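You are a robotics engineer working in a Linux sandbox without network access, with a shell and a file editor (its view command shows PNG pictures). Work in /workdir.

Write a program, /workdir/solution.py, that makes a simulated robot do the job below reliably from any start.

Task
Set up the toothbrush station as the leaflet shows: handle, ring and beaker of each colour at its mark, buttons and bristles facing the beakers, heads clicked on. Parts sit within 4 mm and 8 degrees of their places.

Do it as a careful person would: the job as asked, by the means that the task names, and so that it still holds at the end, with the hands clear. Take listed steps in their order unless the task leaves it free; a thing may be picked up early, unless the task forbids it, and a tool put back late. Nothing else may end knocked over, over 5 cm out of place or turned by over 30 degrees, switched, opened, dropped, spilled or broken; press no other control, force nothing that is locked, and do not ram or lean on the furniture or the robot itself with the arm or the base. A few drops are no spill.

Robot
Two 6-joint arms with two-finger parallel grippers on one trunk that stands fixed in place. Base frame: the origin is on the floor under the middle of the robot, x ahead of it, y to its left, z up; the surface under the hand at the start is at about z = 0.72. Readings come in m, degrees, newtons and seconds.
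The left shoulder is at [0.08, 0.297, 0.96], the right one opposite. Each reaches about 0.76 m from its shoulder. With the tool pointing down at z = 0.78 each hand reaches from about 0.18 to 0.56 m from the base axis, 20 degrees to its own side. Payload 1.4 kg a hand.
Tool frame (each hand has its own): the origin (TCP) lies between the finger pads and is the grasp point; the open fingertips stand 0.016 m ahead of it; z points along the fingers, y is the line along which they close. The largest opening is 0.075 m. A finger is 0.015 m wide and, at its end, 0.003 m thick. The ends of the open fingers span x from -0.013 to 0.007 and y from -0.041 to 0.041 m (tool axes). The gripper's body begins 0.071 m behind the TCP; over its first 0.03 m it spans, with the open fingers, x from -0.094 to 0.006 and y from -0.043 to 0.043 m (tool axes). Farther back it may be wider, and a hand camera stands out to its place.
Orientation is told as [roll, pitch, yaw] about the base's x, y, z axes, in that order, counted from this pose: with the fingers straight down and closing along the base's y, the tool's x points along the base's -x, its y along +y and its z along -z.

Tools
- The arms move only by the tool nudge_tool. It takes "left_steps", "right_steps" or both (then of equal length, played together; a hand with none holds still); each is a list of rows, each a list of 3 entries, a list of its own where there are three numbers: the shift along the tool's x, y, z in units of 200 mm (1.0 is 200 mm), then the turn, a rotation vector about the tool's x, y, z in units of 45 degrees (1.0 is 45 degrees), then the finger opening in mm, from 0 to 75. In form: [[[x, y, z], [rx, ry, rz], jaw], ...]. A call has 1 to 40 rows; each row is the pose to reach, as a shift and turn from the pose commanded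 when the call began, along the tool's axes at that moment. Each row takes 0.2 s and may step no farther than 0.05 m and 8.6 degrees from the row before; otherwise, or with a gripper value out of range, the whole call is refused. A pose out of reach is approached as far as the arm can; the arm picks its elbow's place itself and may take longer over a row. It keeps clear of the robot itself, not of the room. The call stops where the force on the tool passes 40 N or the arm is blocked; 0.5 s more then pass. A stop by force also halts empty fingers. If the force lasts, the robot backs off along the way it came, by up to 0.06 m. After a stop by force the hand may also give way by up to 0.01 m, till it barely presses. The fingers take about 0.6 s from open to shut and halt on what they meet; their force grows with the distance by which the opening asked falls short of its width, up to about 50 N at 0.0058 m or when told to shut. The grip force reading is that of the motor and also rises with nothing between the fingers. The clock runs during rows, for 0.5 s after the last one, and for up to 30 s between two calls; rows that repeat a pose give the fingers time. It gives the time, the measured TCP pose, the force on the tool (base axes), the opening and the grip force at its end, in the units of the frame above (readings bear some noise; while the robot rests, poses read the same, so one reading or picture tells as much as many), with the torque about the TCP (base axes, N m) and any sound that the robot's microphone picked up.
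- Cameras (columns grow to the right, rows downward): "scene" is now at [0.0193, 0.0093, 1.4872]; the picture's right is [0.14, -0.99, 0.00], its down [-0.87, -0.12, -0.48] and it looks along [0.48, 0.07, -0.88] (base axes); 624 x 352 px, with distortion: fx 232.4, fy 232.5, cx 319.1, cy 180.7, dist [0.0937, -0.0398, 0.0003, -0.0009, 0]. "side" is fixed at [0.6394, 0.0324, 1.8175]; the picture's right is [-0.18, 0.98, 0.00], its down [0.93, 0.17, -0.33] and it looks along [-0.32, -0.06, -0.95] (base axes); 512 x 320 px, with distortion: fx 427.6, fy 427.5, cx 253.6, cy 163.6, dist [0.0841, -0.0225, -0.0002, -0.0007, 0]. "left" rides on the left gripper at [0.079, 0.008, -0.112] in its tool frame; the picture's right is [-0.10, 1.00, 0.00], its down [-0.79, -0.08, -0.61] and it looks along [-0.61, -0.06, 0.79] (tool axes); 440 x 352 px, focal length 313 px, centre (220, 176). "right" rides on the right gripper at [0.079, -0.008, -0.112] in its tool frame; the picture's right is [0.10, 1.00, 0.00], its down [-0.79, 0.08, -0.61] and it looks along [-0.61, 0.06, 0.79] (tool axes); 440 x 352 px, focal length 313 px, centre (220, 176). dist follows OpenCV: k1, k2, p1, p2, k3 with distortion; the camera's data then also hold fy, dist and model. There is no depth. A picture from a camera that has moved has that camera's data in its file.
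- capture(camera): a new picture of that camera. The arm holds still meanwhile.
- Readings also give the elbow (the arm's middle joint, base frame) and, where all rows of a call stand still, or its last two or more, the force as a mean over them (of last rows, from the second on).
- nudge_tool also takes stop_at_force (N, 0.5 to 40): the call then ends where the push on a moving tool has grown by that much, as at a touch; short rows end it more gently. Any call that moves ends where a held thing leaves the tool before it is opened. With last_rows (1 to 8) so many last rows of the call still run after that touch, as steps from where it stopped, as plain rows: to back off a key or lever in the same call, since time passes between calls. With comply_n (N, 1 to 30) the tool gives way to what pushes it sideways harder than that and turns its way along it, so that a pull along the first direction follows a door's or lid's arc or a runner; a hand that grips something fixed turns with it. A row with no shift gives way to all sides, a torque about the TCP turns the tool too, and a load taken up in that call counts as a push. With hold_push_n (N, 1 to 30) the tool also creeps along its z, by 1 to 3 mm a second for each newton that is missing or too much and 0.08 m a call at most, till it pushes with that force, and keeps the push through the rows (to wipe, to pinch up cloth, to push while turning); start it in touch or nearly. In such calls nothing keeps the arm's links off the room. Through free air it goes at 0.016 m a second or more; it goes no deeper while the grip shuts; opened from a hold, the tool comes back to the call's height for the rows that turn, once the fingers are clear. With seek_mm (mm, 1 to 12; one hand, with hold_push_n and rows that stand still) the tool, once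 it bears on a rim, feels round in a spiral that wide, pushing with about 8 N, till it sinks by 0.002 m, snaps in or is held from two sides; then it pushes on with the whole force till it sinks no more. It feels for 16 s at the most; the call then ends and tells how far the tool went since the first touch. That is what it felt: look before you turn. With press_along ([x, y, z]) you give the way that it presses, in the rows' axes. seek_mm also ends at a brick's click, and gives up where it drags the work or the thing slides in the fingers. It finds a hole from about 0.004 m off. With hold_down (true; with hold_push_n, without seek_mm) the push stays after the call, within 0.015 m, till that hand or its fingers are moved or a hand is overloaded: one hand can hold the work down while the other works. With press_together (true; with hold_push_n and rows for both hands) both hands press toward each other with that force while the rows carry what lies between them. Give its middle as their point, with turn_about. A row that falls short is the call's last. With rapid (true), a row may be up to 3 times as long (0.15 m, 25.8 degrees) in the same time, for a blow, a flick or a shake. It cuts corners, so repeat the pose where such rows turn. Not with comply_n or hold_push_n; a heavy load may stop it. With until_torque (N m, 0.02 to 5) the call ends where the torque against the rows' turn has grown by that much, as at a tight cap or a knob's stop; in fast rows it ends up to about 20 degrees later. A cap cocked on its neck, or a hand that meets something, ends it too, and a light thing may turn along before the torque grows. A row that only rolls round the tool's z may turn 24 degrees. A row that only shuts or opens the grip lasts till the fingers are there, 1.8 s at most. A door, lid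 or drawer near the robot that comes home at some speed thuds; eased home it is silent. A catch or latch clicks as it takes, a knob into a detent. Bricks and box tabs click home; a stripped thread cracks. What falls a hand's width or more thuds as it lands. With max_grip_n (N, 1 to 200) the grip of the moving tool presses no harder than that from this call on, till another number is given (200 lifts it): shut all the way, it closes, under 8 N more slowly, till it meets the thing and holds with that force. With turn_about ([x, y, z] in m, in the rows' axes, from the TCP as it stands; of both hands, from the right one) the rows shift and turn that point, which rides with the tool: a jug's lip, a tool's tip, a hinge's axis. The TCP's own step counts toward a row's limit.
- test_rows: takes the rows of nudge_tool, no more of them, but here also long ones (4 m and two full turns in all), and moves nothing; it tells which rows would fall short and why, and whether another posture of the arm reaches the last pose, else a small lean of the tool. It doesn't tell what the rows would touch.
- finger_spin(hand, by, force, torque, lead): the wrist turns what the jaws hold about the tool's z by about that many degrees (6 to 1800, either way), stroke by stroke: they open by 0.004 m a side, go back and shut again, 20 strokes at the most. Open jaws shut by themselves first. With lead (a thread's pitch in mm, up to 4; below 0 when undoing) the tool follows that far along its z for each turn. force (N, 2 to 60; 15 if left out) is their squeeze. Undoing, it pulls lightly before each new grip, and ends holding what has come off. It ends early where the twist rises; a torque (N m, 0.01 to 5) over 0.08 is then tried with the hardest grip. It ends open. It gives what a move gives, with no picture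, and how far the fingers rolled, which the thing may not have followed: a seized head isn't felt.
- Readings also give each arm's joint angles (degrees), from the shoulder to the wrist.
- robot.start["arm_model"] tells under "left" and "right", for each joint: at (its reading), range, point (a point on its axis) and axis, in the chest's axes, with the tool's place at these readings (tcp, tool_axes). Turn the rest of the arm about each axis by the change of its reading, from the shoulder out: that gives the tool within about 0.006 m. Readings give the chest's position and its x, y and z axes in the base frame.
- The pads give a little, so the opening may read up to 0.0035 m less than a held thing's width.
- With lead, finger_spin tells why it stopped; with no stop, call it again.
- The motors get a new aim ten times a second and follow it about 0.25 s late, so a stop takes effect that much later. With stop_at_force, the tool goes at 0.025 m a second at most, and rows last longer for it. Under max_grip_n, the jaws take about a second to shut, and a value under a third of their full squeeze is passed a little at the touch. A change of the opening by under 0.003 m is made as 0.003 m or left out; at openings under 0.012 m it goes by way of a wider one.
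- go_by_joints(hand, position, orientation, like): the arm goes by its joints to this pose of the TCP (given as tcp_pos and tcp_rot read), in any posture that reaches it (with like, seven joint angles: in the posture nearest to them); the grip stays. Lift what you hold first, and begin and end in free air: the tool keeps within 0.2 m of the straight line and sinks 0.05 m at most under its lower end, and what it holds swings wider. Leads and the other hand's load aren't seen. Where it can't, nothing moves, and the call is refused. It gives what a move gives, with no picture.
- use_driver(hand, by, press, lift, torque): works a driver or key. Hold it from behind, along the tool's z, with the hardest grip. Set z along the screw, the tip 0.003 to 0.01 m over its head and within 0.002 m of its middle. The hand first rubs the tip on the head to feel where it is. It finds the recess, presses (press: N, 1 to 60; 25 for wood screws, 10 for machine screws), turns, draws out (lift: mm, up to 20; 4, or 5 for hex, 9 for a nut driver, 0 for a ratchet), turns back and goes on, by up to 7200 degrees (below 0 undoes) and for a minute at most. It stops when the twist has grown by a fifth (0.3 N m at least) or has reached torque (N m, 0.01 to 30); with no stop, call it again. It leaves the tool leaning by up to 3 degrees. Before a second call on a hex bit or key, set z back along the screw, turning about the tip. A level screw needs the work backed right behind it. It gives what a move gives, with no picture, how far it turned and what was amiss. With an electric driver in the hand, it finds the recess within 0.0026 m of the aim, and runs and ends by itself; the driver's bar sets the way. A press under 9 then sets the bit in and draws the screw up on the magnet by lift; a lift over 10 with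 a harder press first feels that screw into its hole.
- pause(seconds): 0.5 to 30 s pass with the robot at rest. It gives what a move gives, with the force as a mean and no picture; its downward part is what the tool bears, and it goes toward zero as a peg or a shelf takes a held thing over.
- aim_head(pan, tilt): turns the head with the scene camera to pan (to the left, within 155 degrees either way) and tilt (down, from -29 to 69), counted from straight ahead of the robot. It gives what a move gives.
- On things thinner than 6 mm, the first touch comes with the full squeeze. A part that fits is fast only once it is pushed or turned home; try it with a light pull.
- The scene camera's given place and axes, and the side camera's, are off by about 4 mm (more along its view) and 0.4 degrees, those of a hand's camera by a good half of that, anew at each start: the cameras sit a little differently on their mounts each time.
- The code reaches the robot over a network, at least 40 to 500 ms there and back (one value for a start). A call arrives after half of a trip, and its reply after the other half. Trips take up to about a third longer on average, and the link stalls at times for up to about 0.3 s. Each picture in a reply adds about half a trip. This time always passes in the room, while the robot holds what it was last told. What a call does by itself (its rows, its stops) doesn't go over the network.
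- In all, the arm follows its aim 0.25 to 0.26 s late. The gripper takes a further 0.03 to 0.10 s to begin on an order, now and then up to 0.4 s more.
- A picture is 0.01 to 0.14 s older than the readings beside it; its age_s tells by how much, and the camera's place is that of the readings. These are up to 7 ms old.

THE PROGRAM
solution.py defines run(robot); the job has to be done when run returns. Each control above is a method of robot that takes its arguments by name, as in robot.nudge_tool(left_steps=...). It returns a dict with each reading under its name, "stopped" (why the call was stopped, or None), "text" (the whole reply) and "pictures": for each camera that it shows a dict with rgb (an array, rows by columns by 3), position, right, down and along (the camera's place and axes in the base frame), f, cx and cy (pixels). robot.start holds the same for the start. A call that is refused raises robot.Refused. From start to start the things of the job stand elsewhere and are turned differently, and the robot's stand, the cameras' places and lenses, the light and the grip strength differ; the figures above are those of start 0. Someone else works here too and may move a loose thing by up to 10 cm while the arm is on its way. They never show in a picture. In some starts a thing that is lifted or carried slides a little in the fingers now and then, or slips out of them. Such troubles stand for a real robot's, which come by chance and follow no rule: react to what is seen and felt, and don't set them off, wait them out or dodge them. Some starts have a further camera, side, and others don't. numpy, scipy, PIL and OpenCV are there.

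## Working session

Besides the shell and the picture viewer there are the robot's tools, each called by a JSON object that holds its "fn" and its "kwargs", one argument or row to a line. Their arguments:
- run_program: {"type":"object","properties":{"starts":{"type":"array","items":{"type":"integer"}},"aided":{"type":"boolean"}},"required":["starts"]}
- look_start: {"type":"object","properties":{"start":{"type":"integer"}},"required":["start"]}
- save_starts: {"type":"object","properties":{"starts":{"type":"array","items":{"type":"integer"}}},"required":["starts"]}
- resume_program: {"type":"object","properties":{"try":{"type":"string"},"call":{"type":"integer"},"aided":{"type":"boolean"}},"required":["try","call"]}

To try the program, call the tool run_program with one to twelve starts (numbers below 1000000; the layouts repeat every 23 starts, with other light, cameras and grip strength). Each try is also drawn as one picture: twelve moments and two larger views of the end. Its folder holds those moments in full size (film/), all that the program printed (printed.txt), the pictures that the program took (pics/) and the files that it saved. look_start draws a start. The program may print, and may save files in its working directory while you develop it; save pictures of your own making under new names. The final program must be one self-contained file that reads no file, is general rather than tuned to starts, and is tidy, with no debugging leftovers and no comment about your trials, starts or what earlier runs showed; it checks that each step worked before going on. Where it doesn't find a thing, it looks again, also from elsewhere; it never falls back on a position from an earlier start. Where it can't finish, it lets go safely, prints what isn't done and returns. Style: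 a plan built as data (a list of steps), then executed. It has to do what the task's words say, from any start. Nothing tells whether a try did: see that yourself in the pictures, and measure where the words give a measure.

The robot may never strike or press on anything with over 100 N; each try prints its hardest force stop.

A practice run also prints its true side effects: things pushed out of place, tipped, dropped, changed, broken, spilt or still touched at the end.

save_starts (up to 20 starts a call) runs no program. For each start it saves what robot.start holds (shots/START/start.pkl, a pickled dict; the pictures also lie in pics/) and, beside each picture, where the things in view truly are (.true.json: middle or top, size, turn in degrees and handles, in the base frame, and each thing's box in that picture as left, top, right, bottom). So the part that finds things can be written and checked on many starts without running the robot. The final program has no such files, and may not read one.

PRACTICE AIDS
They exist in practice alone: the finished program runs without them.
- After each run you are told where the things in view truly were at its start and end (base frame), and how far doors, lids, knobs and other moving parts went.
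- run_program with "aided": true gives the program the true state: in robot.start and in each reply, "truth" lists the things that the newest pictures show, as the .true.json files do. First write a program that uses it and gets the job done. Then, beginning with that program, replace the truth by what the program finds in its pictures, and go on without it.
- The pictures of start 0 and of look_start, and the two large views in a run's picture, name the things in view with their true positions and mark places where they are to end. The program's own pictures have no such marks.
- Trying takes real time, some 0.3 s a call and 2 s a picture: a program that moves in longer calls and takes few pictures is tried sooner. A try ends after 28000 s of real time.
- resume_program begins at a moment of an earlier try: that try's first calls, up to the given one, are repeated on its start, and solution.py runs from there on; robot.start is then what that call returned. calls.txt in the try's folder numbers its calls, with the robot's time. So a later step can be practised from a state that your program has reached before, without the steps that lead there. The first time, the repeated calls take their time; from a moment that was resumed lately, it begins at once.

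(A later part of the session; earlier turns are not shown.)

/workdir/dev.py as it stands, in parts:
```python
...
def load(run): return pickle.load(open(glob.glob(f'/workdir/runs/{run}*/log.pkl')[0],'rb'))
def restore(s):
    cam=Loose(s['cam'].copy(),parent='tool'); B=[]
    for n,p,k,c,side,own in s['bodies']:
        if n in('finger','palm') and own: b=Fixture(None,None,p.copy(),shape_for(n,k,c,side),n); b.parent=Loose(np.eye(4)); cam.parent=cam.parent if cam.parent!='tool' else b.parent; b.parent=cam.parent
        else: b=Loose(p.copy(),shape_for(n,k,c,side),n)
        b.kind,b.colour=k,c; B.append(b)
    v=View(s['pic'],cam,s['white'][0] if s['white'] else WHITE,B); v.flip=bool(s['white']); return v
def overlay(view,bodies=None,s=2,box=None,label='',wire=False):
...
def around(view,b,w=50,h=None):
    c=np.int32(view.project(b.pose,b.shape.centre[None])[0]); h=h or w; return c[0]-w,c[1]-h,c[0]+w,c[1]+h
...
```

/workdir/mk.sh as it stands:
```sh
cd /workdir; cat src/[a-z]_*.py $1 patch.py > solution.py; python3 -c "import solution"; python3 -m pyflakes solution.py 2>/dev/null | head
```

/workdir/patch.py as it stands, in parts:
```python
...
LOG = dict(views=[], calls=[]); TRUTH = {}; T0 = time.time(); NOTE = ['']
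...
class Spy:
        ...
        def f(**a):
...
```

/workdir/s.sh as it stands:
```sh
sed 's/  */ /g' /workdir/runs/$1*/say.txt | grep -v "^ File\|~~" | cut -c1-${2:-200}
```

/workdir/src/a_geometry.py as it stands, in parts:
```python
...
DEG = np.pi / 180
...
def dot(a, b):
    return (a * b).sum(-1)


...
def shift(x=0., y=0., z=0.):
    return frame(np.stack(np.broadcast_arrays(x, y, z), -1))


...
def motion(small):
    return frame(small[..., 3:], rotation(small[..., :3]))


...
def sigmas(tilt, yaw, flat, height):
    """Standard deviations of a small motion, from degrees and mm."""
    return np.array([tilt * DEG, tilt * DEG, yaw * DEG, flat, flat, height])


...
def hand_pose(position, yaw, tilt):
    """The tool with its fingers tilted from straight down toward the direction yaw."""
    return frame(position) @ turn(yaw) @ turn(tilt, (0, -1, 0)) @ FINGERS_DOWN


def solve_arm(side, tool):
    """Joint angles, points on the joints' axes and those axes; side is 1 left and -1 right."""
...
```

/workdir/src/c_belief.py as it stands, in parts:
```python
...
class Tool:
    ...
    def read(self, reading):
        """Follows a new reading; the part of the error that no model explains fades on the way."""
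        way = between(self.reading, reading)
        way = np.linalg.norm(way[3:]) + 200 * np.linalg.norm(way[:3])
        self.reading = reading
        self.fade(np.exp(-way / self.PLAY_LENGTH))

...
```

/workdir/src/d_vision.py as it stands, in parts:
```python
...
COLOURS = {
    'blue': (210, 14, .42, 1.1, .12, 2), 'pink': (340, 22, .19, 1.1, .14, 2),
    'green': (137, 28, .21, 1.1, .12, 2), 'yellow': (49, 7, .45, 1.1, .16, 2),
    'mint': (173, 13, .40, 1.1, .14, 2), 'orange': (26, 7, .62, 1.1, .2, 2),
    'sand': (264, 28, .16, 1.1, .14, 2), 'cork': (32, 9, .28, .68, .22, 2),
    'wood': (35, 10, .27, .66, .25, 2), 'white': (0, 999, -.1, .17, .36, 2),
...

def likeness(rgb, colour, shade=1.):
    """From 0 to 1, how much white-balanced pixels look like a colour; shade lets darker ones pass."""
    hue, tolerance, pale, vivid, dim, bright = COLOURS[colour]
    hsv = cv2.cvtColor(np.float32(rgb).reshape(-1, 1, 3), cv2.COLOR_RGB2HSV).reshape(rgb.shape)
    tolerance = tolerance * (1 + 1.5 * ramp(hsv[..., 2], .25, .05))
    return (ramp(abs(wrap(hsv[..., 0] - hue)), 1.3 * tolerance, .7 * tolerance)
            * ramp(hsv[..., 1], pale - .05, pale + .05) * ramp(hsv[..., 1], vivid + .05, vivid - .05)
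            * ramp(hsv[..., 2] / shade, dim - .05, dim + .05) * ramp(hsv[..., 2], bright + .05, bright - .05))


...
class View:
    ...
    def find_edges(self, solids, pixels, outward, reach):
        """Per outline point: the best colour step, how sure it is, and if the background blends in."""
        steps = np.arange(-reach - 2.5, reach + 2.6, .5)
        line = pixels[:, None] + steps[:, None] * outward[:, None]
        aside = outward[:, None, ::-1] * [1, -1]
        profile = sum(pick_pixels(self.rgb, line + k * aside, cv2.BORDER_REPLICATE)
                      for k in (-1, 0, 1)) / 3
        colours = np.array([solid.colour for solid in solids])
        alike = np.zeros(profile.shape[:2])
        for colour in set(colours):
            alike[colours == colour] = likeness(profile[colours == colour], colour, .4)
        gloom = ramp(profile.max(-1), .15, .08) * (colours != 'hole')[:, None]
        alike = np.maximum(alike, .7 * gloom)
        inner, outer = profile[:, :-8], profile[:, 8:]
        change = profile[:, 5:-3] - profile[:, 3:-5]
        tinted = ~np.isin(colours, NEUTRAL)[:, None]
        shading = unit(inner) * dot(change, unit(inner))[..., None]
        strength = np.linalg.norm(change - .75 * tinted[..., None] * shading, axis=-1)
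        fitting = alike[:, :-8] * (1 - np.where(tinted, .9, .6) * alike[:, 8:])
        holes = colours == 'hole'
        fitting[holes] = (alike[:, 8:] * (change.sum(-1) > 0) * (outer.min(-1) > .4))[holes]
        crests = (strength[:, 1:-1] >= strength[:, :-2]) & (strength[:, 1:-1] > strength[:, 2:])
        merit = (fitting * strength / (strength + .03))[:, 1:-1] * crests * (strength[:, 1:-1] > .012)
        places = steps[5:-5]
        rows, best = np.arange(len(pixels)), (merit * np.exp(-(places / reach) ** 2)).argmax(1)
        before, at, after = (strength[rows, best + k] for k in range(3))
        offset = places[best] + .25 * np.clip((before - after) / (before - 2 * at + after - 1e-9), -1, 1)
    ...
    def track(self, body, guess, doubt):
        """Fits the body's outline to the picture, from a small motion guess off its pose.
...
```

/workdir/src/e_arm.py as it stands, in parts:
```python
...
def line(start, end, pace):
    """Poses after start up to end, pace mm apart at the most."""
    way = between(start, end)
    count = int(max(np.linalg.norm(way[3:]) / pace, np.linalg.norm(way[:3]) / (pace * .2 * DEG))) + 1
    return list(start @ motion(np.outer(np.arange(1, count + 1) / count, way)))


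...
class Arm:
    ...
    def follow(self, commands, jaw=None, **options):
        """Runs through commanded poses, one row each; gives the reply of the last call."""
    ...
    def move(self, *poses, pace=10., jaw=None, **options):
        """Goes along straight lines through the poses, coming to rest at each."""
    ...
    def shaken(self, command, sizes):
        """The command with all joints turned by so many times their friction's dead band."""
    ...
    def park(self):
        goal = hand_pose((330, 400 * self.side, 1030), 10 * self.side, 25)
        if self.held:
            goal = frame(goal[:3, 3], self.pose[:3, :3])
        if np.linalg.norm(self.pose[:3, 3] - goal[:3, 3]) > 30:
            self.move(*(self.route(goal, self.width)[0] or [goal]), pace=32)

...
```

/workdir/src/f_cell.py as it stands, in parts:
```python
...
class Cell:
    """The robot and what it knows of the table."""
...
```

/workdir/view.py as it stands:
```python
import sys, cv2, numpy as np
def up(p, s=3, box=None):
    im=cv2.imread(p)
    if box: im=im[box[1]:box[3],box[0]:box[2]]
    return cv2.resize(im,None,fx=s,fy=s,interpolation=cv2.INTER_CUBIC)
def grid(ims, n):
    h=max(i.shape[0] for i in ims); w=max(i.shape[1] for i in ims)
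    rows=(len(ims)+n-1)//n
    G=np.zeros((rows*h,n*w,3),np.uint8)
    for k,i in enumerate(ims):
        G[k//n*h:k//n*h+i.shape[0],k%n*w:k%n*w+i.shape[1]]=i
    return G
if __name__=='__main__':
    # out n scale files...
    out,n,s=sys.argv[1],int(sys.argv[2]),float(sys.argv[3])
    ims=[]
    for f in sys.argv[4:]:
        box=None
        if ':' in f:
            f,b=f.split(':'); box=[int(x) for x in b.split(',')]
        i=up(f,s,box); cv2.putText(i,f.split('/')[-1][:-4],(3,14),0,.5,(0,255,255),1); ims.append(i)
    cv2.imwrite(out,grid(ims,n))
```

```bash
cd /workdir; sh s.sh 017 460 | sed -n '/== blue/,$p'; python3 - <<'E'
from dev import *
L=load('017')
for side,c,r,rep in L['press']:
    qc,qr=solve_arm(side,c)[0],solve_arm(side,r)[0]; _,P,A=solve_arm(side,r)
    F=np.array(rep.get('left_mean force',rep['left_contact_force'])); T=np.array(rep['left_torque'])
    tau=dot(np.cross(r[:3,3]-P,F)/1000+T,A)
    print('dq',qc-qr,'tau',tau,'F',F,'dx',r[:3,3]-c[:3,3])
E
```

```text
== blue handle
 #30 v11 L: blue handle n150 0.85 x1 d0.9
 #33 v12 L: blue handle n196 0.89 x4 d1.5
 grasp 72 34 90.0 0.0 width 23.400000000000002 23.799999999823825
 #39 v13 L: base n335 0.98 x5 d2.5; blue handle n219 0.75 x0/n164 0.30 x9 d17.4
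 #42 v14 R: base n595 1.00 x1 d1.4; blue handle n66 0.73 x1/n60 0.67 x1 d2.3
 #43 v15 L: base n309 0.99 x1 d0.7; blue handle MISS n223 0.62 x0/n154 0.48 x12 d20.0
 hover [-1.8 -4. 25.3] doubt [0.2 0.1 0.7 0.1 0.2 0.2]
 #45 v16 R: base n606 0.99 x0 d0.0; blue handle n68 0.72 x1/n68 0.69 x1 d1.4
 hover [-0.3 -0.3 27.6] rot [-0.1 -0.1 -0.5]
 peck [0 0] [ 0.3 -0.1 26.6] -> [ 0.4 0.5 21.8] [-2.6 1.9 0.4]
 #48 v17 R: base n597 0.99 x0 d0.0; blue handle n59 0.64 x1/n58 0.66 x1 d2.7
 seen [ 0.3 0.7 21.8] [ 0.2 -0. -0.4]
 peck [0 0] [-0.1 0.9 26. ] -> [-0.9 0.6 21.1] [ 0.1 -0.1 -0.7]
 #51 v18 R: base n599 0.99 x0 d0.1; blue handle MISS n57 0.61 x1/n58 0.64 x1 d2.1
 seen [-0.9 0.6 21.1] [ 0.1 -0.1 0. ]
 peck [0 0] [-0.7 -1.2 25.8] -> [-0.3 1.4 21.8] [-0.2 0.6 -1.2]
 #54 v19 R: base n601 0.99 x0 d0.1; blue handle n59 0.71 x1/n58 0.71 x1 d3.0
 seen [-0.4 1.3 21.9] [ 0.2 -0.1 -0.4]
 seek [-1.1 3.8 -0.5] time_s: 121.5
left_tcp_pos: [0.4705, 0.1132, 0.7966]
left_tcp_rot: [-0.4, -32.5, -8.4]
left_contact_force: [-4.4, 2.0, 9.6]
left_mean force: [-4.07, 1.51, 9.14]
left_torque: [0.1, 0.14, -0.05]
left_width: 0.0234
left_finger_force: 49.9
left_joint angles: [26.4, 33.3, 0.0, 108.9, 6.4, 99.1, 15.3]
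left_elbow: [0.208, 0.2271, 1.1811]
right_tcp_pos: [0.4335, 0.0138, 0.8125]
right_tcp_rot: [-1.4, -47.9
 #56 v20 R: base n603 0.99 x1 d0.4; blue handle n36 0.56 x0/n35 0.80 x1 d3.0
 seen [-3.5 1.8 -0.7] [ 0.6 1.7 -3.5]
 seated [-3.5 1.8 -0.7] [-4.4 2. 9.6]
 #57 v21 R: base n604 0.99 x0 d0.1; blue handle n35 0.77 x0/n34 0.79 x0 d0.7
 pressed [-4. 10.8 -0.9]
 #70 v22 R: base n554 0.97 x1 d0.4; blue handle MISS n107 0.16 x3/n74 0.55 x41 d22.2
 left [-2.4 11.6 -7.5] rot [ 2.1 2.7 -3.9]
== pink handle
Traceback (most recent call last):
<run_path>.Trouble: there is no clear grasp of the pink handle

real 184s cpu 7s
dq [-0.06  0.56  0.75 -2.22 -0.    0.24] tau [ 0.09 -5.27 -1.21  0.67  0.14 -0.15] F [-7.24  3.21 15.86] dx [-2.06  0.69  4.47]
dq [-0.24  2.12  1.25 -3.99 -0.48  0.31] tau [ 0.08 -7.45 -1.46  0.99  0.25 -0.26] F [-11.2    5.2   22.38] dx [-0.96  0.19 15.97]
dq [-0.25  3.68  1.41 -4.48 -0.96  0.59] tau [ 0.4  -9.37 -1.72  1.11  0.3  -0.26] F [-15.01   6.06  27.82] dx [ 3.64 -0.41 27.87]
dq [-0.26  0.79  0.73 -0.8  -0.98  0.76] tau [ 0.25 -5.05 -0.6   0.68  0.21 -0.22] F [-9.45  3.99 14.94] dx [ 4.04 -0.51  8.57]
dq [-0.62  1.98  0.62 -2.94 -1.01  0.45] tau [ 0.7  -6.71 -0.43  1.38  0.11 -0.19] F [-13.98   4.81  20.64] dx [-2.16 -0.91 13.87]
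dq [-0.02  0.93  1.29 -0.35 -0.98  1.25] tau [ 0.04 -6.37 -2.21 -0.13  0.33 -0.34] F [-6.64  3.48 17.23] dx [10.34 -1.21 13.07]
dq [-0.85  1.41  0.73 -0.69 -0.62  0.3 ] tau [ 1.02 -5.77 -0.61  0.8   0.06 -0.09] F [-11.91   2.83  17.38] dx [ 3.84 -7.11 13.27]
dq [ 0.27  1.76  0.64 -1.98 -0.9   1.48] tau [-0.49 -6.56 -0.81  0.96  0.48 -0.37] F [-11.15   6.81  19.52] dx [ 3.74  4.59 13.67]
dq [-0.32 -0.8   0.93  0.22 -1.18  0.73] tau [ 0.5  -3.97 -2.   -0.54  0.08 -0.21] F [-2.65  0.46  9.48] dx [ 4.64 -0.81 -0.73]
```

```bash
cd /workdir; cat > exp4.py <<'E'


def run(robot):
    cell = Cell(robot)
    for arm in cell.arms: arm.park()
    for arm in cell.arms:
        for yaw, tilt in ((-30, 45), (-50, 20)):
            pose = hand_pose((295, 90 * arm.side, 760), yaw * arm.side, tilt)
            arm.move(shift(z=150) @ pose, pose, pace=25, jaw=0)
            home = shift(z=-28) @ arm.command
            for d in ((0, 0, 20), (0, 0, 0), (0, 0, -10), (0, 0, -20), (0, 0, -30), (-10, 0, -30), (-20, 0, -30), (-10, 10, -30), (-10, -10, -30), (-10, 0, -40), (-10, 0, -15), (0, 0, 20)):
                c = shift(*d) @ home
                r = arm.follow(line(arm.command, c, 5) + arm.shaken(c, (2, -1.5, 1, -.5, 0, 0, 0, 0, 0))); LOG.setdefault('press', []).append((arm.side, c, arm.tool.reading.copy(), LOG['calls'][-1][3]))
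                if r['stopped']: break
            arm.move(shift(z=180) @ pose, pace=25)
        arm.park()
E
sh mk.sh exp4.py; rm -f v/a.png; python3 dev.py 017 3 2 13:"blue handle":110:170 14:"blue handle":110:170 15:"blue handle":110:170
```

```text
(no output)
```

{"fn": "run_program", "kwargs": {
  "starts": [0,23]
}}

```text
start 0: the program ran to its end; ended at 157 s after 60 calls; force stops 0; side effects: none; picture: runs/018_start0/film.png
truly, at the start (base frame, m): toothbrush station base middle [0.414, 0.006, 0.737], turned -100.0 degrees; blue brush handle middle [0.47, 0.284, 0.796], turned -90.0 degrees; blue marker ring middle [0.336, 0.312, 0.729], turned 57.0 degrees; pink brush handle middle [0.47, 0.408, 0.796], turned -90.0 degrees; pink marker ring middle [0.29, 0.222, 0.729], turned -90.0 degrees; green brush handle middle [0.47, 0.222, 0.796], turned -90.0 degrees; green marker ring middle [0.309, 0.471, 0.724], turned -50.0 degrees; yellow brush handle middle [0.47, 0.346, 0.796], turned -90.0 degrees; yellow marker ring middle [0.325, 0.268, 0.729], turned 18.0 degrees; blue rinsing beaker middle [0.385, -0.37, 0.764], turned -90.0 degrees; pink rinsing beaker middle [0.29, -0.26, 0.764], turned -90.0 degrees; green rinsing beaker middle [0.385, -0.26, 0.764], turned -90.0 degrees; yellow rinsing beaker middle [0.29, -0.37, 0.764], turned -90.0 degrees; mint toothpaste dispenser middle [0.478, -0.39, 0.779], turned -90.0 degrees; sand timer middle [0.429, -0.201, 0.766], turned -154.0 degrees; orange toothpaste dispenser middle [0.478, -0.24, 0.779], turned -90.0 degrees
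truly, at the end (base frame, m): toothbrush station base middle [0.414, 0.006, 0.737], turned -100.0 degrees; blue brush handle middle [0.47, 0.284, 0.796], turned -90.0 degrees; blue marker ring middle [0.336, 0.312, 0.729], turned 57.0 degrees; pink brush handle middle [0.47, 0.408, 0.796], turned -90.0 degrees; pink marker ring middle [0.29, 0.222, 0.729], turned -90.0 degrees; green brush handle middle [0.47, 0.222, 0.796], turned -90.0 degrees; green marker ring middle [0.309, 0.471, 0.724], turned -50.0 degrees; yellow brush handle middle [0.47, 0.346, 0.796], turned -90.0 degrees; yellow marker ring middle [0.325, 0.268, 0.729], turned 18.0 degrees; blue rinsing beaker middle [0.385, -0.37, 0.764], turned -90.0 degrees; pink rinsing beaker middle [0.29, -0.26, 0.764], turned -90.0 degrees; green rinsing beaker middle [0.385, -0.26, 0.764], turned -90.0 degrees; yellow rinsing beaker middle [0.29, -0.37, 0.764], turned -90.0 degrees; mint toothpaste dispenser middle [0.478, -0.39, 0.779], turned -90.0 degrees; sand timer middle [0.429, -0.201, 0.766], turned -154.0 degrees; orange toothpaste dispenser middle [0.478, -0.24, 0.779], turned -90.0 degrees
real 121s cpu 1s

start 23: the program ran to its end; ended at 159 s after 60 calls; force stops 0; side effects: none; picture: runs/018_start23/film.png
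truly, at the start (base frame, m): toothbrush station base middle [0.414, 0.006, 0.737], turned -100.0 degrees; blue brush handle middle [0.47, 0.284, 0.796], turned -90.0 degrees; blue marker ring middle [0.336, 0.312, 0.729], turned 57.0 degrees; pink brush handle middle [0.47, 0.408, 0.796], turned -90.0 degrees; pink marker ring middle [0.29, 0.222, 0.729], turned -90.0 degrees; green brush handle middle [0.47, 0.222, 0.796], turned -90.0 degrees; green marker ring middle [0.309, 0.471, 0.724], turned -50.0 degrees; yellow brush handle middle [0.47, 0.346, 0.796], turned -90.0 degrees; yellow marker ring middle [0.325, 0.268, 0.729], turned 18.0 degrees; blue rinsing beaker middle [0.385, -0.37, 0.764], turned -90.0 degrees; pink rinsing beaker middle [0.29, -0.26, 0.764], turned -90.0 degrees; green rinsing beaker middle [0.385, -0.26, 0.764], turned -90.0 degrees; yellow rinsing beaker middle [0.29, -0.37, 0.764], turned -90.0 degrees; mint toothpaste dispenser middle [0.478, -0.39, 0.779], turned -90.0 degrees; sand timer middle [0.429, -0.201, 0.766], turned -154.0 degrees; orange toothpaste dispenser middle [0.478, -0.24, 0.779], turned -90.0 degrees
truly, at the end (base frame, m): toothbrush station base middle [0.414, 0.006, 0.737], turned -100.0 degrees; blue brush handle middle [0.47, 0.284, 0.796], turned -90.0 degrees; blue marker ring middle [0.336, 0.312, 0.729], turned 57.0 degrees; pink brush handle middle [0.47, 0.408, 0.796], turned -90.0 degrees; pink marker ring middle [0.29, 0.222, 0.729], turned -90.0 degrees; green brush handle middle [0.47, 0.222, 0.796], turned -90.0 degrees; green marker ring middle [0.309, 0.471, 0.724], turned -50.0 degrees; yellow brush handle middle [0.47, 0.346, 0.796], turned -90.0 degrees; yellow marker ring middle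 [0.325, 0.268, 0.729], turned 18.0 degrees; blue rinsing beaker middle [0.385, -0.37, 0.764], turned -90.0 degrees; pink rinsing beaker middle [0.29, -0.26, 0.764], turned -90.0 degrees; green rinsing beaker middle [0.385, -0.26, 0.764], turned -90.0 degrees; yellow rinsing beaker middle [0.29, -0.37, 0.764], turned -90.0 degrees; mint toothpaste dispenser middle [0.478, -0.39, 0.779], turned -90.0 degrees; sand timer middle [0.429, -0.201, 0.766], turned -154.0 degrees; orange toothpaste dispenser middle [0.478, -0.24, 0.779], turned -90.0 degrees
real 129s cpu 1s
```

```bash
cd /workdir; nproc; ls -la --time-style=full-iso runs/018*/ | grep -E "say|film.png|calls"; python3 - <<'E'
from dev import *
for run in ('018_start0','018_start23'):
  L=load(run)
  for S in (1,-1):
    D=[];Tq=[]
    for side,c,r,rep in L['press']:
        if side!=S: continue
        n='left' if side>0 else 'right'
        qc,qr=solve_arm(side,c)[0],solve_arm(side,r)[0]; _,P,A=solve_arm(side,r)
        F=np.array(rep.get(n+'_mean force',rep[n+'_contact_force'])); T=np.array(rep[n+'_torque'])
        tau=dot(np.cross(r[:3,3]-P,F)/1000+T,A); D.append(qc-qr); Tq.append(tau)
        if run.endswith('t0') and S>0: print('dq',qc-qr,'tau',tau,'F',F,'dx',r[:3,3]-c[:3,3])
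    D=np.array(D)*DEG;Tq=np.array(Tq)
    out=[]
    for j in range(6):
        X=np.c_[Tq[:,j],np.arange(len(D))<len(D)/2,np.arange(len(D))>=len(D)/2]; b=np.linalg.lstsq(X,D[:,j],rcond=None)[0]; out.append(f'{-1/b[0]:.1f}({np.std(X@b-D[:,j])/DEG:.2f})')
    print(run,S,*out)
E
```

```text
2
-rw-r--r--  1 agent agent    1267 1970-01-01 00:00:00.000000000 +0000 calls.txt
-rw-r--r--  1 agent agent 1415077 1970-01-01 00:00:00.000000000 +0000 film.png
-rw-r--r--  1 agent agent      17 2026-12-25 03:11:09.620987444 +0000 say.txt
-rw-r--r--  1 agent agent    1268 1970-01-01 00:00:00.000000000 +0000 calls.txt
-rw-r--r--  1 agent agent 1413283 1970-01-01 00:00:00.000000000 +0000 film.png
-rw-r--r--  1 agent agent      17 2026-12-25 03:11:16.883887263 +0000 say.txt
dq [ -0.19  29.15   5.51 -34.62  -0.29  -0.27] tau [ 0.03 -0.07 -0.11 -0.03 -0.    0.01] F [ 0.  -0.2  0.3] dx [ 0.  -0.6 95.5]
dq [ -0.19  36.42   5.05 -41.42  -0.29  -0.27] tau [-0.17 -0.22 -0.26 -0.1   0.12  0.02] F [0.3 0.2 0.8] dx [  0.   -0.6 115.5]
dq [ -0.21  40.06   4.59 -44.61  -0.3   -0.28] tau [ 0.24 -0.24 -0.23 -0.08 -0.09  0.03] F [-0.7 -0.5  0.9] dx [ -0.1  -0.6 125.5]
dq [ -0.21  43.63   3.99 -47.59  -0.3   -0.28] tau [ 0.15  0.    0.09  0.06 -0.09  0.03] F [-0.6 -0.1  0.2] dx [ -0.1  -0.6 135.4]
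dq [ -0.21  47.17   3.28 -50.4   -0.3   -0.28] tau [ 0.01 -0.42 -0.35 -0.11  0.04  0.01] F [-0.4  0.2  1.7] dx [ -0.1  -0.6 145.4]
dq [  1.63  47.27   4.75 -51.7    0.97   1.08] tau [ 0.1  -0.06  0.08  0.07 -0.04  0.02] F [-0.7  0.1  0.5] dx [  9.9  -0.6 145.4]
dq [  3.59  47.42   6.14 -52.9    2.31   2.54] tau [ 0.15 -0.28 -0.33 -0.12 -0.06  0.02] F [-0.3 -0.4  1.1] dx [ 19.9  -0.6 145.4]
dq [  3.5   47.51   6.11 -53.25   2.56   2.75] tau [ 0.03 -0.09 -0.02  0.02 -0.02 -0.03] F [-0.24  0.23  0.52] dx [ 19.3  -0.1 144. ]
dq [  3.59  43.77   5.61 -49.09   2.57   2.75] tau [ 0.05 -0.08 -0.09 -0.03 -0.03 -0.  ] F [-0.06 -0.1   0.33] dx [ 18.4   1.5 143.4]
dq [  3.46  46.78   3.96 -50.46   2.28   2.65] tau [ 0.11  0.23  0.19  0.09 -0.05  0.04] F [-0.21 -0.42 -0.75] dx [ 19.    0.9 143.6]
dq [  3.5   43.22   8.61 -51.54   2.3    2.68] tau [ 0.07  0.19  0.29  0.13 -0.04 -0.05] F [-0.26  0.16 -0.57] dx [ 18.8   1.3 143.3]
dq [  3.17  34.57  14.53 -49.     2.19   2.41] tau [-0.02  0.12  0.11  0.02  0.01  0.  ] F [ 0.13 -0.08 -0.46] dx [ 18.    0.8 142.7]
dq [  2.33  17.76  17.62 -35.46   0.52   2.  ] tau [ 0.08 -0.16 -0.54 -0.37 -0.05  0.01] F [ 0.99 -1.16  0.17] dx [ 19.7   0.5 143.9]
dq [  2.32  20.13  15.17 -35.62   0.71   2.1 ] tau [-0.08  0.02 -0.21 -0.18  0.03  0.04] F [ 0.71 -0.47 -0.24] dx [ 19.1   0.3 143. ]
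dq [  2.43  21.43  13.82 -35.59   0.85   2.21] tau [-0.02  0.11  0.28  0.17  0.01  0.03] F [-0.56  0.41 -0.17] dx [ 19.    0.8 143. ]
dq [  2.51  22.86  12.43 -35.35   0.96   2.36] tau [ 0.07  0.11  0.47  0.33 -0.06  0.02] F [-1.17  0.73  0.1 ] dx [ 19.5   0.7 144. ]
dq [  2.3   23.9   11.4  -35.5    0.63   2.08] tau [-0.11 -0.2  -0.33 -0.14  0.02 -0.03] F [ 0.71 -0.06  0.49] dx [ 19.4   0.2 144.5]
dq [  2.72  24.39  11.21 -35.97   1.09   2.58] tau [-0.06 -0.08 -0.28 -0.19  0.02  0.01] F [ 0.66 -0.4  -0.06] dx [ 19.6   1.1 142.3]
dq [  2.65  25.45  11.19 -36.96   0.97   2.5 ] tau [0.   0.21 0.37 0.17 0.   0.01] F [-0.53  0.42 -0.49] dx [ 18.7   0.8 143.3]
dq [  2.47  25.16  11.44 -37.12   0.66   2.36] tau [ 0.02  0.15  0.23  0.09 -0.03 -0.01] F [-0.28  0.21 -0.39] dx [ 18.8   1.4 143.2]
dq [  2.54  23.92  11.22 -35.66   0.87   2.31] tau [-0.   -0.05 -0.19 -0.15  0.03 -0.01] F [ 0.39 -0.33 -0.11] dx [ 18.7   1.  143.4]
dq [  2.35  25.7   10.08 -36.1    0.76   2.22] tau [ 0.04  0.06  0.17  0.09 -0.03 -0.  ] F [-0.39  0.22 -0.07] dx [ 18.9  -0.2 144. ]
dq [  2.39  22.7   13.41 -36.52   0.79   2.36] tau [-0.01 -0.05 -0.3  -0.21 -0.01  0.03] F [ 0.68 -0.65 -0.08] dx [ 18.8   0.2 143.5]
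dq [  2.29  17.52  17.8  -35.82   0.64   2.28] tau [ 0.02  0.13  0.28  0.14  0.02 -0.  ] F [-0.52  0.35 -0.37] dx [ 18.9   0.7 143.2]
018_start0 1 -64.1(1.24) 43.0(4.50) -155.4(2.69) 17.8(3.67) 14.7(0.89) 3.7(0.93)
018_start0 -1 97.9(1.12) -21.4(4.48) -36.1(2.68) 45.6(3.70) 100.3(0.79) 13.1(0.83)
018_start23 1 -10.6(0.97) -23.3(4.49) -18.0(2.59) 17.2(3.69) 10.3(0.63) -8.1(0.88)
018_start23 -1 -30.1(1.11) -5.4(4.27) -15.5(2.59) 23.9(3.73) 19.0(0.77) -6.1(0.82)
```

View /workdir/v/a.png

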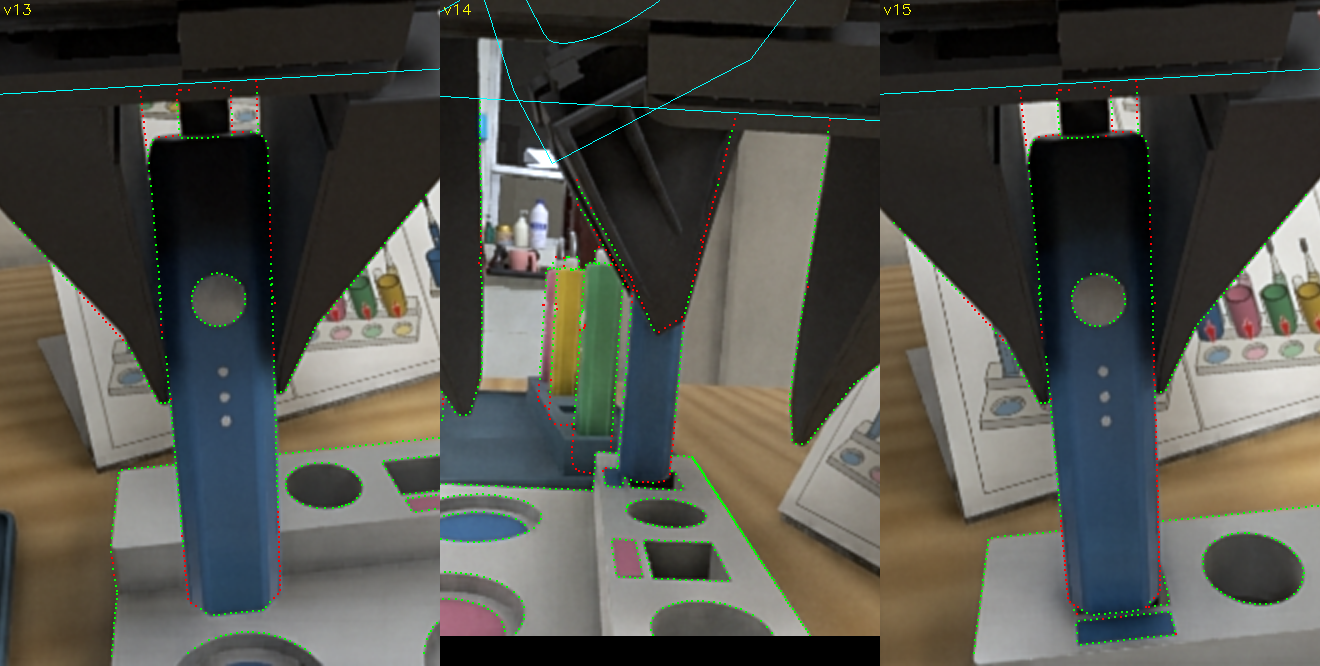

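```bash
cd /workdir; python3 - <<'E'
from dev import *
L=load('018_start0'); print(L['press'][2][3]['text'][-420:])
for k in range(23):
    T=json.load(open(f'shots/{k}/pics/000_scene.true.json'))['things']; b=[t for t in T if 'base' in t['name']]
    h=[t for t in T if 'handle' in t['name']]
    if b: print(k,b[0]['centre'][:2],b[0]['yaw'],'hx',h[0]['centre'][0] if h else None, min([t['centre'][1] for t in h]) if h else None)
E
```

```text
 -24.8, -9.7]
right_contact_force: [0.4, 0.6, 0.7]
right_torque: [-0.03, 0.02, 0.01]
right_width: 0.075
right_finger_force: 0.0
right_joint angles: [-22.0, -8.8, 0.0, 102.0, 62.5, 84.8, -11.2]
right_elbow: [0.0409, -0.2918, 1.221]
left joints allow a turn about the tool's z of: [130.0, 0.0]
chest position: [-0.0, -0.0, 0.9599]
chest axes: [[1.0, 0.0, 0.0], [0.0, 1.0, 0.0], [0.0, 0.0, 1.0]]
head pan, tilt: [8.0, 61.1]
0 [0.414, 0.006] -100.0 hx 0.47 0.222
1 [0.38, -0.003] -121.0 hx 0.466 0.221
2 [0.36, -0.054] -42.0 hx 0.47 0.172
3 [0.532, 0.045] 61.0 hx 0.62 0.272
4 [0.41, -0.101] -139.0 hx 0.52 0.122
5 [0.541, 0.042] -87.0 hx 0.57 0.272
6 [0.483, -0.061] 75.0 hx 0.563 0.175
7 [0.522, 0.01] 94.0 hx 0.57 0.222
8 [0.514, 0.111] -91.0 hx 0.62 0.322
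9 [0.505, 0.104] -100.0 hx 0.62 0.322
10 [0.438, 0.1] -80.0 hx 0.52 0.322
11 [0.379, 0.076] -173.0 hx 0.469 0.312
12 [0.545, 0.096] -103.0 hx 0.62 0.322
13 [0.549, -0.004] -91.0 hx 0.57 0.222
14 [0.402, 0.055] -83.0 hx 0.47 0.272
15 [0.513, -0.054] -79.0 hx 0.57 0.172
16 [0.484, -0.004] -86.0 hx 0.52 0.222
17 [0.516, -0.024] 4.0 hx 0.618 0.176
18 [0.438, -0.055] -90.0 hx 0.47 0.172
19 [0.423, 0.049] -71.0 hx 0.52 0.272
20 [0.466, 0.01] -97.0 hx 0.57 0.222
21 [0.465, -0.001] -109.0 hx 0.57 0.222
22 [0.492, -0.054] 118.0 hx 0.559 0.173
```

```bash
cd /workdir; sed -i 's/((-30, 45), (-50, 20))/((-10, 42), (-35, 20))/; s/(295, 90 \* arm.side, 760)/(415, 40 * arm.side, 760)/; s/(2, -1.5, 1, -.5, 0, 0, 0, 0, 0)/(2, -1.5, 1, -.5, 0, 0, 0)/' exp4.py; sh mk.sh exp4.py
```

```text
(no output)
```

{"fn": "run_program", "kwargs": {
  "starts": [13,36],
  "aided": true
}}

```text
start 13: the program ran to its end; ended at 144 s after 46 calls; force stops 2, the hardest at 40 N; side effects: none; picture: runs/019_start13/film.png
truly, at the start (base frame, m): toothbrush station base middle [0.549, -0.004, 0.737], turned -91.0 degrees; blue brush handle middle [0.57, 0.284, 0.796], turned -90.0 degrees; blue marker ring middle [0.431, 0.372, 0.729], turned -99.0 degrees; pink brush handle middle [0.57, 0.408, 0.796], turned -90.0 degrees; pink marker ring middle [0.39, 0.222, 0.729], turned -90.0 degrees; green brush handle middle [0.57, 0.222, 0.796], turned -90.0 degrees; green marker ring middle [0.428, 0.421, 0.729], turned 66.0 degrees; yellow brush handle middle [0.57, 0.346, 0.796], turned -90.0 degrees; yellow marker ring middle [0.437, 0.241, 0.729], turned -43.0 degrees; blue rinsing beaker middle [0.485, -0.37, 0.764], turned -90.0 degrees; pink rinsing beaker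 middle [0.39, -0.26, 0.764], turned -90.0 degrees; green rinsing beaker middle [0.485, -0.26, 0.764], turned -90.0 degrees; yellow rinsing beaker middle [0.39, -0.37, 0.764], turned -90.0 degrees; mint toothpaste dispenser middle [0.578, -0.39, 0.779], turned -90.0 degrees; sand timer middle [0.578, -0.315, 0.766], turned -90.0 degrees; orange toothpaste dispenser middle [0.578, -0.24, 0.779], turned -90.0 degrees
truly, at the end (base frame, m): toothbrush station base middle [0.549, -0.004, 0.737], turned -91.0 degrees; blue brush handle middle [0.57, 0.284, 0.796], turned -90.0 degrees; blue marker ring middle [0.431, 0.372, 0.729], turned -99.0 degrees; pink brush handle middle [0.57, 0.408, 0.796], turned -90.0 degrees; pink marker ring middle [0.39, 0.222, 0.729], turned -90.0 degrees; green brush handle middle [0.57, 0.222, 0.796], turned -90.0 degrees; green marker ring middle [0.428, 0.421, 0.729], turned 66.0 degrees; yellow brush handle middle [0.57, 0.346, 0.796], turned -90.0 degrees; yellow marker ring middle [0.437, 0.241, 0.729], turned -43.0 degrees; blue rinsing beaker middle [0.485, -0.37, 0.764], turned -90.0 degrees; pink rinsing beaker middle [0.39, -0.26, 0.764], turned -90.0 degrees; green rinsing beaker middle [0.485, -0.26, 0.764], turned -90.0 degrees; yellow rinsing beaker middle [0.39, -0.37, 0.764], turned -90.0 degrees; mint toothpaste dispenser middle [0.578, -0.39, 0.779], turned -90.0 degrees; sand timer middle [0.578, -0.315, 0.766], turned -90.0 degrees; orange toothpaste dispenser middle [0.578, -0.24, 0.779], turned -90.0 degrees
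real 111s cpu 1s

start 36: the program ran to its end; ended at 165 s after 56 calls; force stops 2, the hardest at 41 N; side effects: none; picture: runs/019_start36/film.png
truly, at the start (base frame, m): toothbrush station base middle [0.549, -0.005, 0.737], turned -91.0 degrees; blue brush handle middle [0.57, 0.284, 0.796], turned -90.0 degrees; blue marker ring middle [0.431, 0.372, 0.729], turned -99.0 degrees; pink brush handle middle [0.57, 0.408, 0.796], turned -90.0 degrees; pink marker ring middle [0.39, 0.222, 0.729], turned -90.0 degrees; green brush handle middle [0.57, 0.222, 0.796], turned -90.0 degrees; green marker ring middle [0.428, 0.421, 0.729], turned 66.0 degrees; yellow brush handle middle [0.57, 0.346, 0.796], turned -90.0 degrees; yellow marker ring middle [0.437, 0.241, 0.729], turned -43.0 degrees; blue rinsing beaker middle [0.485, -0.37, 0.764], turned -90.0 degrees; pink rinsing beaker middle [0.39, -0.26, 0.764], turned -90.0 degrees; green rinsing beaker middle [0.485, -0.26, 0.764], turned -90.0 degrees; yellow rinsing beaker middle [0.39, -0.37, 0.764], turned -90.0 degrees; mint toothpaste dispenser middle [0.578, -0.39, 0.779], turned -90.0 degrees; sand timer middle [0.578, -0.315, 0.766], turned -90.0 degrees; orange toothpaste dispenser middle [0.578, -0.24, 0.779], turned -90.0 degrees
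truly, at the end (base frame, m): toothbrush station base middle [0.549, -0.005, 0.737], turned -91.0 degrees; blue brush handle middle [0.57, 0.284, 0.796], turned -90.0 degrees; blue marker ring middle [0.431, 0.372, 0.729], turned -99.0 degrees; pink brush handle middle [0.57, 0.408, 0.796], turned -90.0 degrees; pink marker ring middle [0.39, 0.222, 0.729], turned -90.0 degrees; green brush handle middle [0.57, 0.222, 0.796], turned -90.0 degrees; green marker ring middle [0.428, 0.421, 0.729], turned 66.0 degrees; yellow brush handle middle [0.57, 0.346, 0.796], turned -90.0 degrees; yellow marker ring middle [0.437, 0.241, 0.729], turned -43.0 degrees; blue rinsing beaker middle [0.485, -0.37, 0.764], turned -90.0 degrees; pink rinsing beaker middle [0.39, -0.26, 0.764], turned -90.0 degrees; green rinsing beaker middle [0.485, -0.26, 0.764], turned -90.0 degrees; yellow rinsing beaker middle [0.39, -0.37, 0.764], turned -90.0 degrees; mint toothpaste dispenser middle [0.578, -0.39, 0.779], turned -90.0 degrees; sand timer middle [0.578, -0.315, 0.766], turned -90.0 degrees; orange toothpaste dispenser middle [0.578, -0.24, 0.779], turned -90.0 degrees
real 121s cpu 1s
```

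```bash
cd /workdir; cat > t14.py <<'E'
from dev import *
for run in ('019_start13','019_start36'):
  L=load(run)
  for S in (1,-1):
    D=[];Tq=[]
    for side,c,r,rep in L['press']:
        if side!=S: continue
        n='left' if side>0 else 'right'
        qc,qr=solve_arm(side,c)[0],solve_arm(side,r)[0]; _,P,A=solve_arm(side,r)
        F=np.array(rep.get(n+'_mean force',rep[n+'_contact_force'])); T=np.array(rep[n+'_torque'])
        tau=dot(np.cross(r[:3,3]-P,F)/1000+T,A); D.append(qc-qr); Tq.append(tau)
        if run.endswith('t13') and S>0: print('dq',qc-qr,'tau',tau,'F',F,'dx',r[:3,3]-c[:3,3])
    D=np.array(D)*DEG;Tq=np.array(Tq)
    out=[]
    for j in range(6):
        X=np.c_[Tq[:,j],np.arange(len(D))<len(D)/2,np.arange(len(D))>=len(D)/2]; b=np.linalg.lstsq(X,D[:,j],rcond=None)[0]; out.append(f'{-1/b[0]:.1f}({np.std(X@b-D[:,j])/DEG:.2f})')
    print(run,S,*out)
E
python3 t14.py
```

```text
dq [-0.06 -0.   -0.04 -0.13 -0.12 -0.03] tau [ 0.04 -0.32 -0.1  -0.03  0.02 -0.  ] F [-0.34  0.14  0.94] dx [-0.7  0.4 -0.4]
dq [-0.11  0.35 -0.22 -0.24 -0.22  0.03] tau [-0.12 -0.23  0.74  0.37  0.12 -0.05] F [-2.25  2.01  2.14] dx [-1.   0.6  1.3]
dq [-0.46  2.08 -0.37 -1.79 -1.14  0.22] tau [ 0.66 -2.68  0.81  0.49  0.2  -0.02] F [-7.68  3.58 10.8 ] dx [-1.   0.7 10.8]
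dq [-0.99  3.76 -0.76 -2.91 -2.29  0.61] tau [ 1.38 -5.31  0.72  0.53  0.42 -0.14] F [-12.71   5.29  19.92] dx [-1.5  0.4 20. ]
dq [-1.85  6.09 -1.05 -5.75 -4.61  1.1 ] tau [ 0.13 -0.2   0.34  0.2   0.11 -0.04] F [-1.5  0.6  1.4] dx [-3.7  2.8 32. ]
dq [ 0.54 -0.44  0.14  1.03  1.47  0.23] tau [-0.06  0.15  0.64  0.46  0.05  0.01] F [-1.55  1.21  0.66] dx [ 3.  -2.1 -1.9]
dq [0.46 0.14 0.64 0.05 1.44 0.16] tau [-0.08 -0.94 -0.34  0.07  0.01 -0.01] F [-0.34  0.5   2.64] dx [ 4.  -3.5  3.7]
dq [ 0.5   1.58  0.67 -1.42  1.46  0.2 ] tau [ 0.19 -2.78 -0.66  0.43 -0.08  0.03] F [-2.64  1.37  8.31] dx [ 4.1 -3.2 13.3]
dq [ 0.42  2.89  0.91 -3.17  1.43  0.12] tau [ 0.05 -3.96 -0.01  1.28 -0.07  0.  ] F [-6.13  4.4  13.46] dx [ 3.7 -3.7 22.6]
dq [ 0.41  4.19  1.26 -5.13  1.5   0.01] tau [-0.11 -6.87 -1.8   0.87 -0.03 -0.01] F [-5.33  4.25 19.95] dx [ 3.6 -4.1 32.2]
dq [ 0.69  3.95  1.6  -3.74  0.61  0.2 ] tau [-0.75 -6.46 -1.21  1.03  0.27 -0.07] F [-5.69  6.28 19.62] dx [12.4 -4.7 32.2]
dq [ 0.93  3.84  1.5  -1.76 -0.54  0.82] tau [-0.88 -6.15 -1.28  0.78  0.38 -0.15] F [-4.78  6.13 18.59] dx [21.4 -4.8 32.1]
dq [ 0.4   3.88  1.41 -2.05  1.67 -0.17] tau [-0.03 -6.54 -2.03  0.37 -0.02  0.06] F [-4.56  3.25 18.52] dx [ 13.6 -12.2  31.9]
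dq [ 0.9   4.2   1.32 -4.75 -0.98  0.95] tau [-0.79 -6.66 -1.64  0.88  0.39 -0.18] F [-4.51  5.73 19.49] dx [12.2  3.9 32.6]
dq [ 0.62  5.44  1.67 -5.5   0.35  0.04] tau [-0.54 -8.44 -2.17  0.97  0.24 -0.06] F [-6.26  6.09 24.67] dx [12.4 -4.6 41.9]
dq [ 0.69  2.02  0.87 -0.47  0.45  0.11] tau [-0.37 -4.07 -1.67 -0.03  0.19  0.  ] F [-1.22  1.76 10.73] dx [12.5 -4.3 17.8]
dq [ 0.46 -0.49 -0.3   1.61  1.21  0.06] tau [-0.07 -0.25 -0.43 -0.24  0.04 -0.  ] F [ 0.94 -0.53  0.12] dx [ 2.4 -1.6 -3.6]
019_start13 1 81.0(0.50) 94.6(1.39) 67.3(0.44) 16.9(1.66) 8.3(1.17) 13.3(0.24)
019_start13 -1 50.1(0.41) 94.0(1.46) 78.8(0.41) 16.7(1.86) 13.4(1.61) 13.1(0.33)
019_start36 1 100.4(0.36) 92.1(1.23) 98.5(0.32) 14.2(1.08) 15.1(1.66) 14.6(0.49)
019_start36 -1 83.0(0.26) 93.3(1.38) 124.3(0.51) 13.5(1.11) 12.7(1.37) 13.1(0.37)
```

```bash
cd /workdir; python3 - <<'E'
from dev import *
Ls=pickle.load(open('layouts.pkl','rb')); print(type(Ls), len(Ls)); x=Ls[0]; print(type(x)); print(str(x)[:900])
L=load('017'); b=L['bare']; v=restore(L['views'][0])
im=cv2.resize(np.uint8(b[::-1,::-1])*255,None,fx=3,fy=3,interpolation=0); 
cv2.imwrite('v/a.png',np.r_[np.pad(overlay(v,s=1),((0,0),(0,im.shape[1]-624),(0,0))),np.dstack([im]*3)])
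E
```

```text
<class 'dict'> 23
<class 'dict'>
{'toothbrush station base': {'name': 'toothbrush station base', 'centre': [0.414, 0.006, 0.737], 'size': [0.296, 0.124, 0.034], 'yaw': -100.0, 'tilt': 0, 'foot_top_z': [0.72, 0.754]}, 'blue brush handle': {'name': 'blue brush handle', 'centre': [0.47, 0.284, 0.796], 'size': [0.024, 0.02, 0.143], 'yaw': -90.0, 'tilt': 0, 'foot_top_z': [0.725, 0.868]}, 'blue marker ring': {'name': 'blue marker ring', 'centre': [0.336, 0.312, 0.729], 'size': [0.019, 0.019, 0.008], 'yaw': 57.0, 'tilt': 0, 'foot_top_z': [0.725, 0.733]}, 'pink brush handle': {'name': 'pink brush handle', 'centre': [0.47, 0.408, 0.796], 'size': [0.024, 0.02, 0.143], 'yaw': -90.0, 'tilt': 0, 'foot_top_z': [0.725, 0.868]}, 'pink marker ring': {'name': 'pink marker ring', 'centre': [0.29, 0.222, 0.729], 'size': [0.019, 0.019, 0.008], 'yaw': -90.0, 'tilt': 0, 'foot_top_z': [0.725, 0.733]}, 'green brush handle': {'name': 'green brus
```

View /workdir/v/a.png

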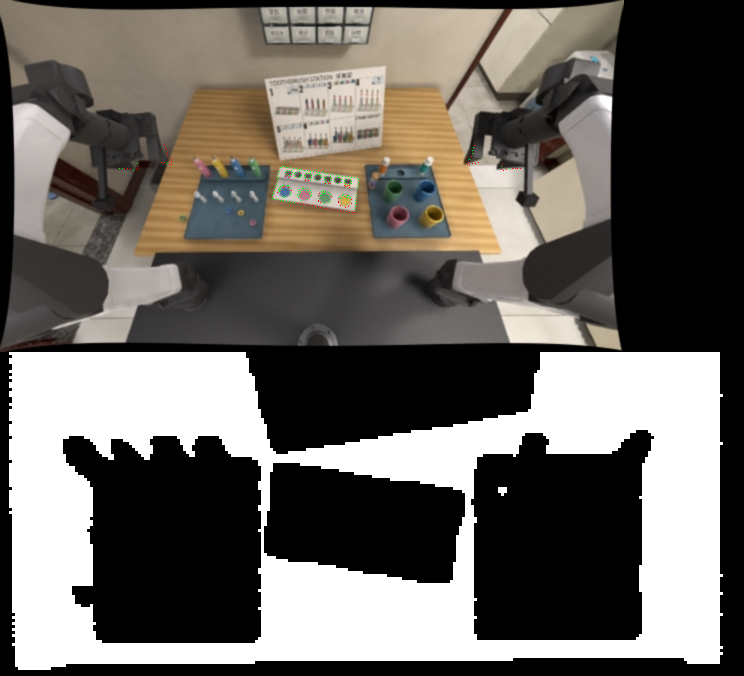

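```bash
cd /workdir; python3 - <<'E'
p='src/d_vision.py'; s=open(p).read()
s=s.replace('''def likeness(rgb, colour, shade=1.):
    """From 0 to 1, how much white-balanced pixels look like a colour; shade lets darker ones pass."""
    hue, tolerance, pale, vivid, dim, bright = COLOURS[colour]
''','''def likeness(rgb, colour, shade=1., gloss=1.):
    """From 0 to 1, how much white-balanced pixels look like a colour.

    A shade below 1 lets darker pixels pass, and a gloss below 1 paler ones.
    """
    hue, tolerance, pale, vivid, dim, bright = COLOURS[colour]
    tolerance, pale = tolerance / gloss ** .5, pale * gloss if pale > 0 else pale
''')
s=s.replace('''        alike = np.zeros(profile.shape[:2])
        for colour in set(colours):
            alike[colours == colour] = likeness(profile[colours == colour], colour, .4)
''','''        alike, sheen = np.zeros((2,) + profile.shape[:2])
        for colour in set(colours):
            alike[colours == colour] = likeness(profile[colours == colour], colour, .4)
            sheen[colours == colour] = .5 * likeness(profile[colours == colour], colour, .4, .3)
''')
s=s.replace("fitting = alike[:, :-8] * (1","fitting = np.maximum(alike, sheen)[:, :-8] * (1")
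open(p,'w').write(s)
E
python3 - <<'E'
from dev import *
L=load('017'); ims=[]
for k in (11,12,13,14,15,16,17,18,19,20,21,22):
    v=restore(L['views'][k]); b=[b for b in v.bodies if b.name=='blue handle'][0]
    D=np.diag(sigmas(1,2,1.5,1.5)**2); f=v.track(b,np.zeros(6),D); b.pose=b.pose@motion(f.small)
    print(k,f.count,round(f.share,2),f.small[:3]/DEG,f.small[3:])
    if k in (15,16,19): ims.append(overlay(v,s=3,box=around(v,b,45,100 if k>15 else 150)))
cv2.imwrite('v/a.png',tiles(ims,3))
E
```

```text
11 176 0.8 [-0.25  0.06  0.3 ] [-0.07 -0.08 -0.11]
12 242 0.75 [-0.57  0.05 -0.12] [-0.07 -0.47 -0.13]
13 219 0.87 [-0.   -0.11  0.41] [ 0.07  0.   -0.01]
14 67 0.9 [ 0.09 -0.05 -1.72] [-0.43  0.09 -0.  ]
15 222 0.89 [-0.08 -0.1   0.68] [ 0.06  0.01 -0.01]
16 68 0.88 [-0.04 -0.06 -2.06] [-0.39  0.01 -0.08]
17 59 0.86 [-0.03 -0.11 -2.35] [-0.61  0.1   0.19]
18 58 0.86 [-0.02 -0.12 -2.33] [-0.48  0.21 -0.09]
19 58 0.91 [ 0.03 -0.08 -2.07] [-0.58  0.08  0.2 ]
20 35 0.89 [-0.06 -0.02 -0.49] [-0.11 -0.02  0.  ]
21 34 0.85 [-0.05 -0.01 -0.29] [-0.07 -0.02  0.  ]
22 100 0.03 [ 0.69 -0.04  0.15] [-0.05 -0.85 -0.  ]
```

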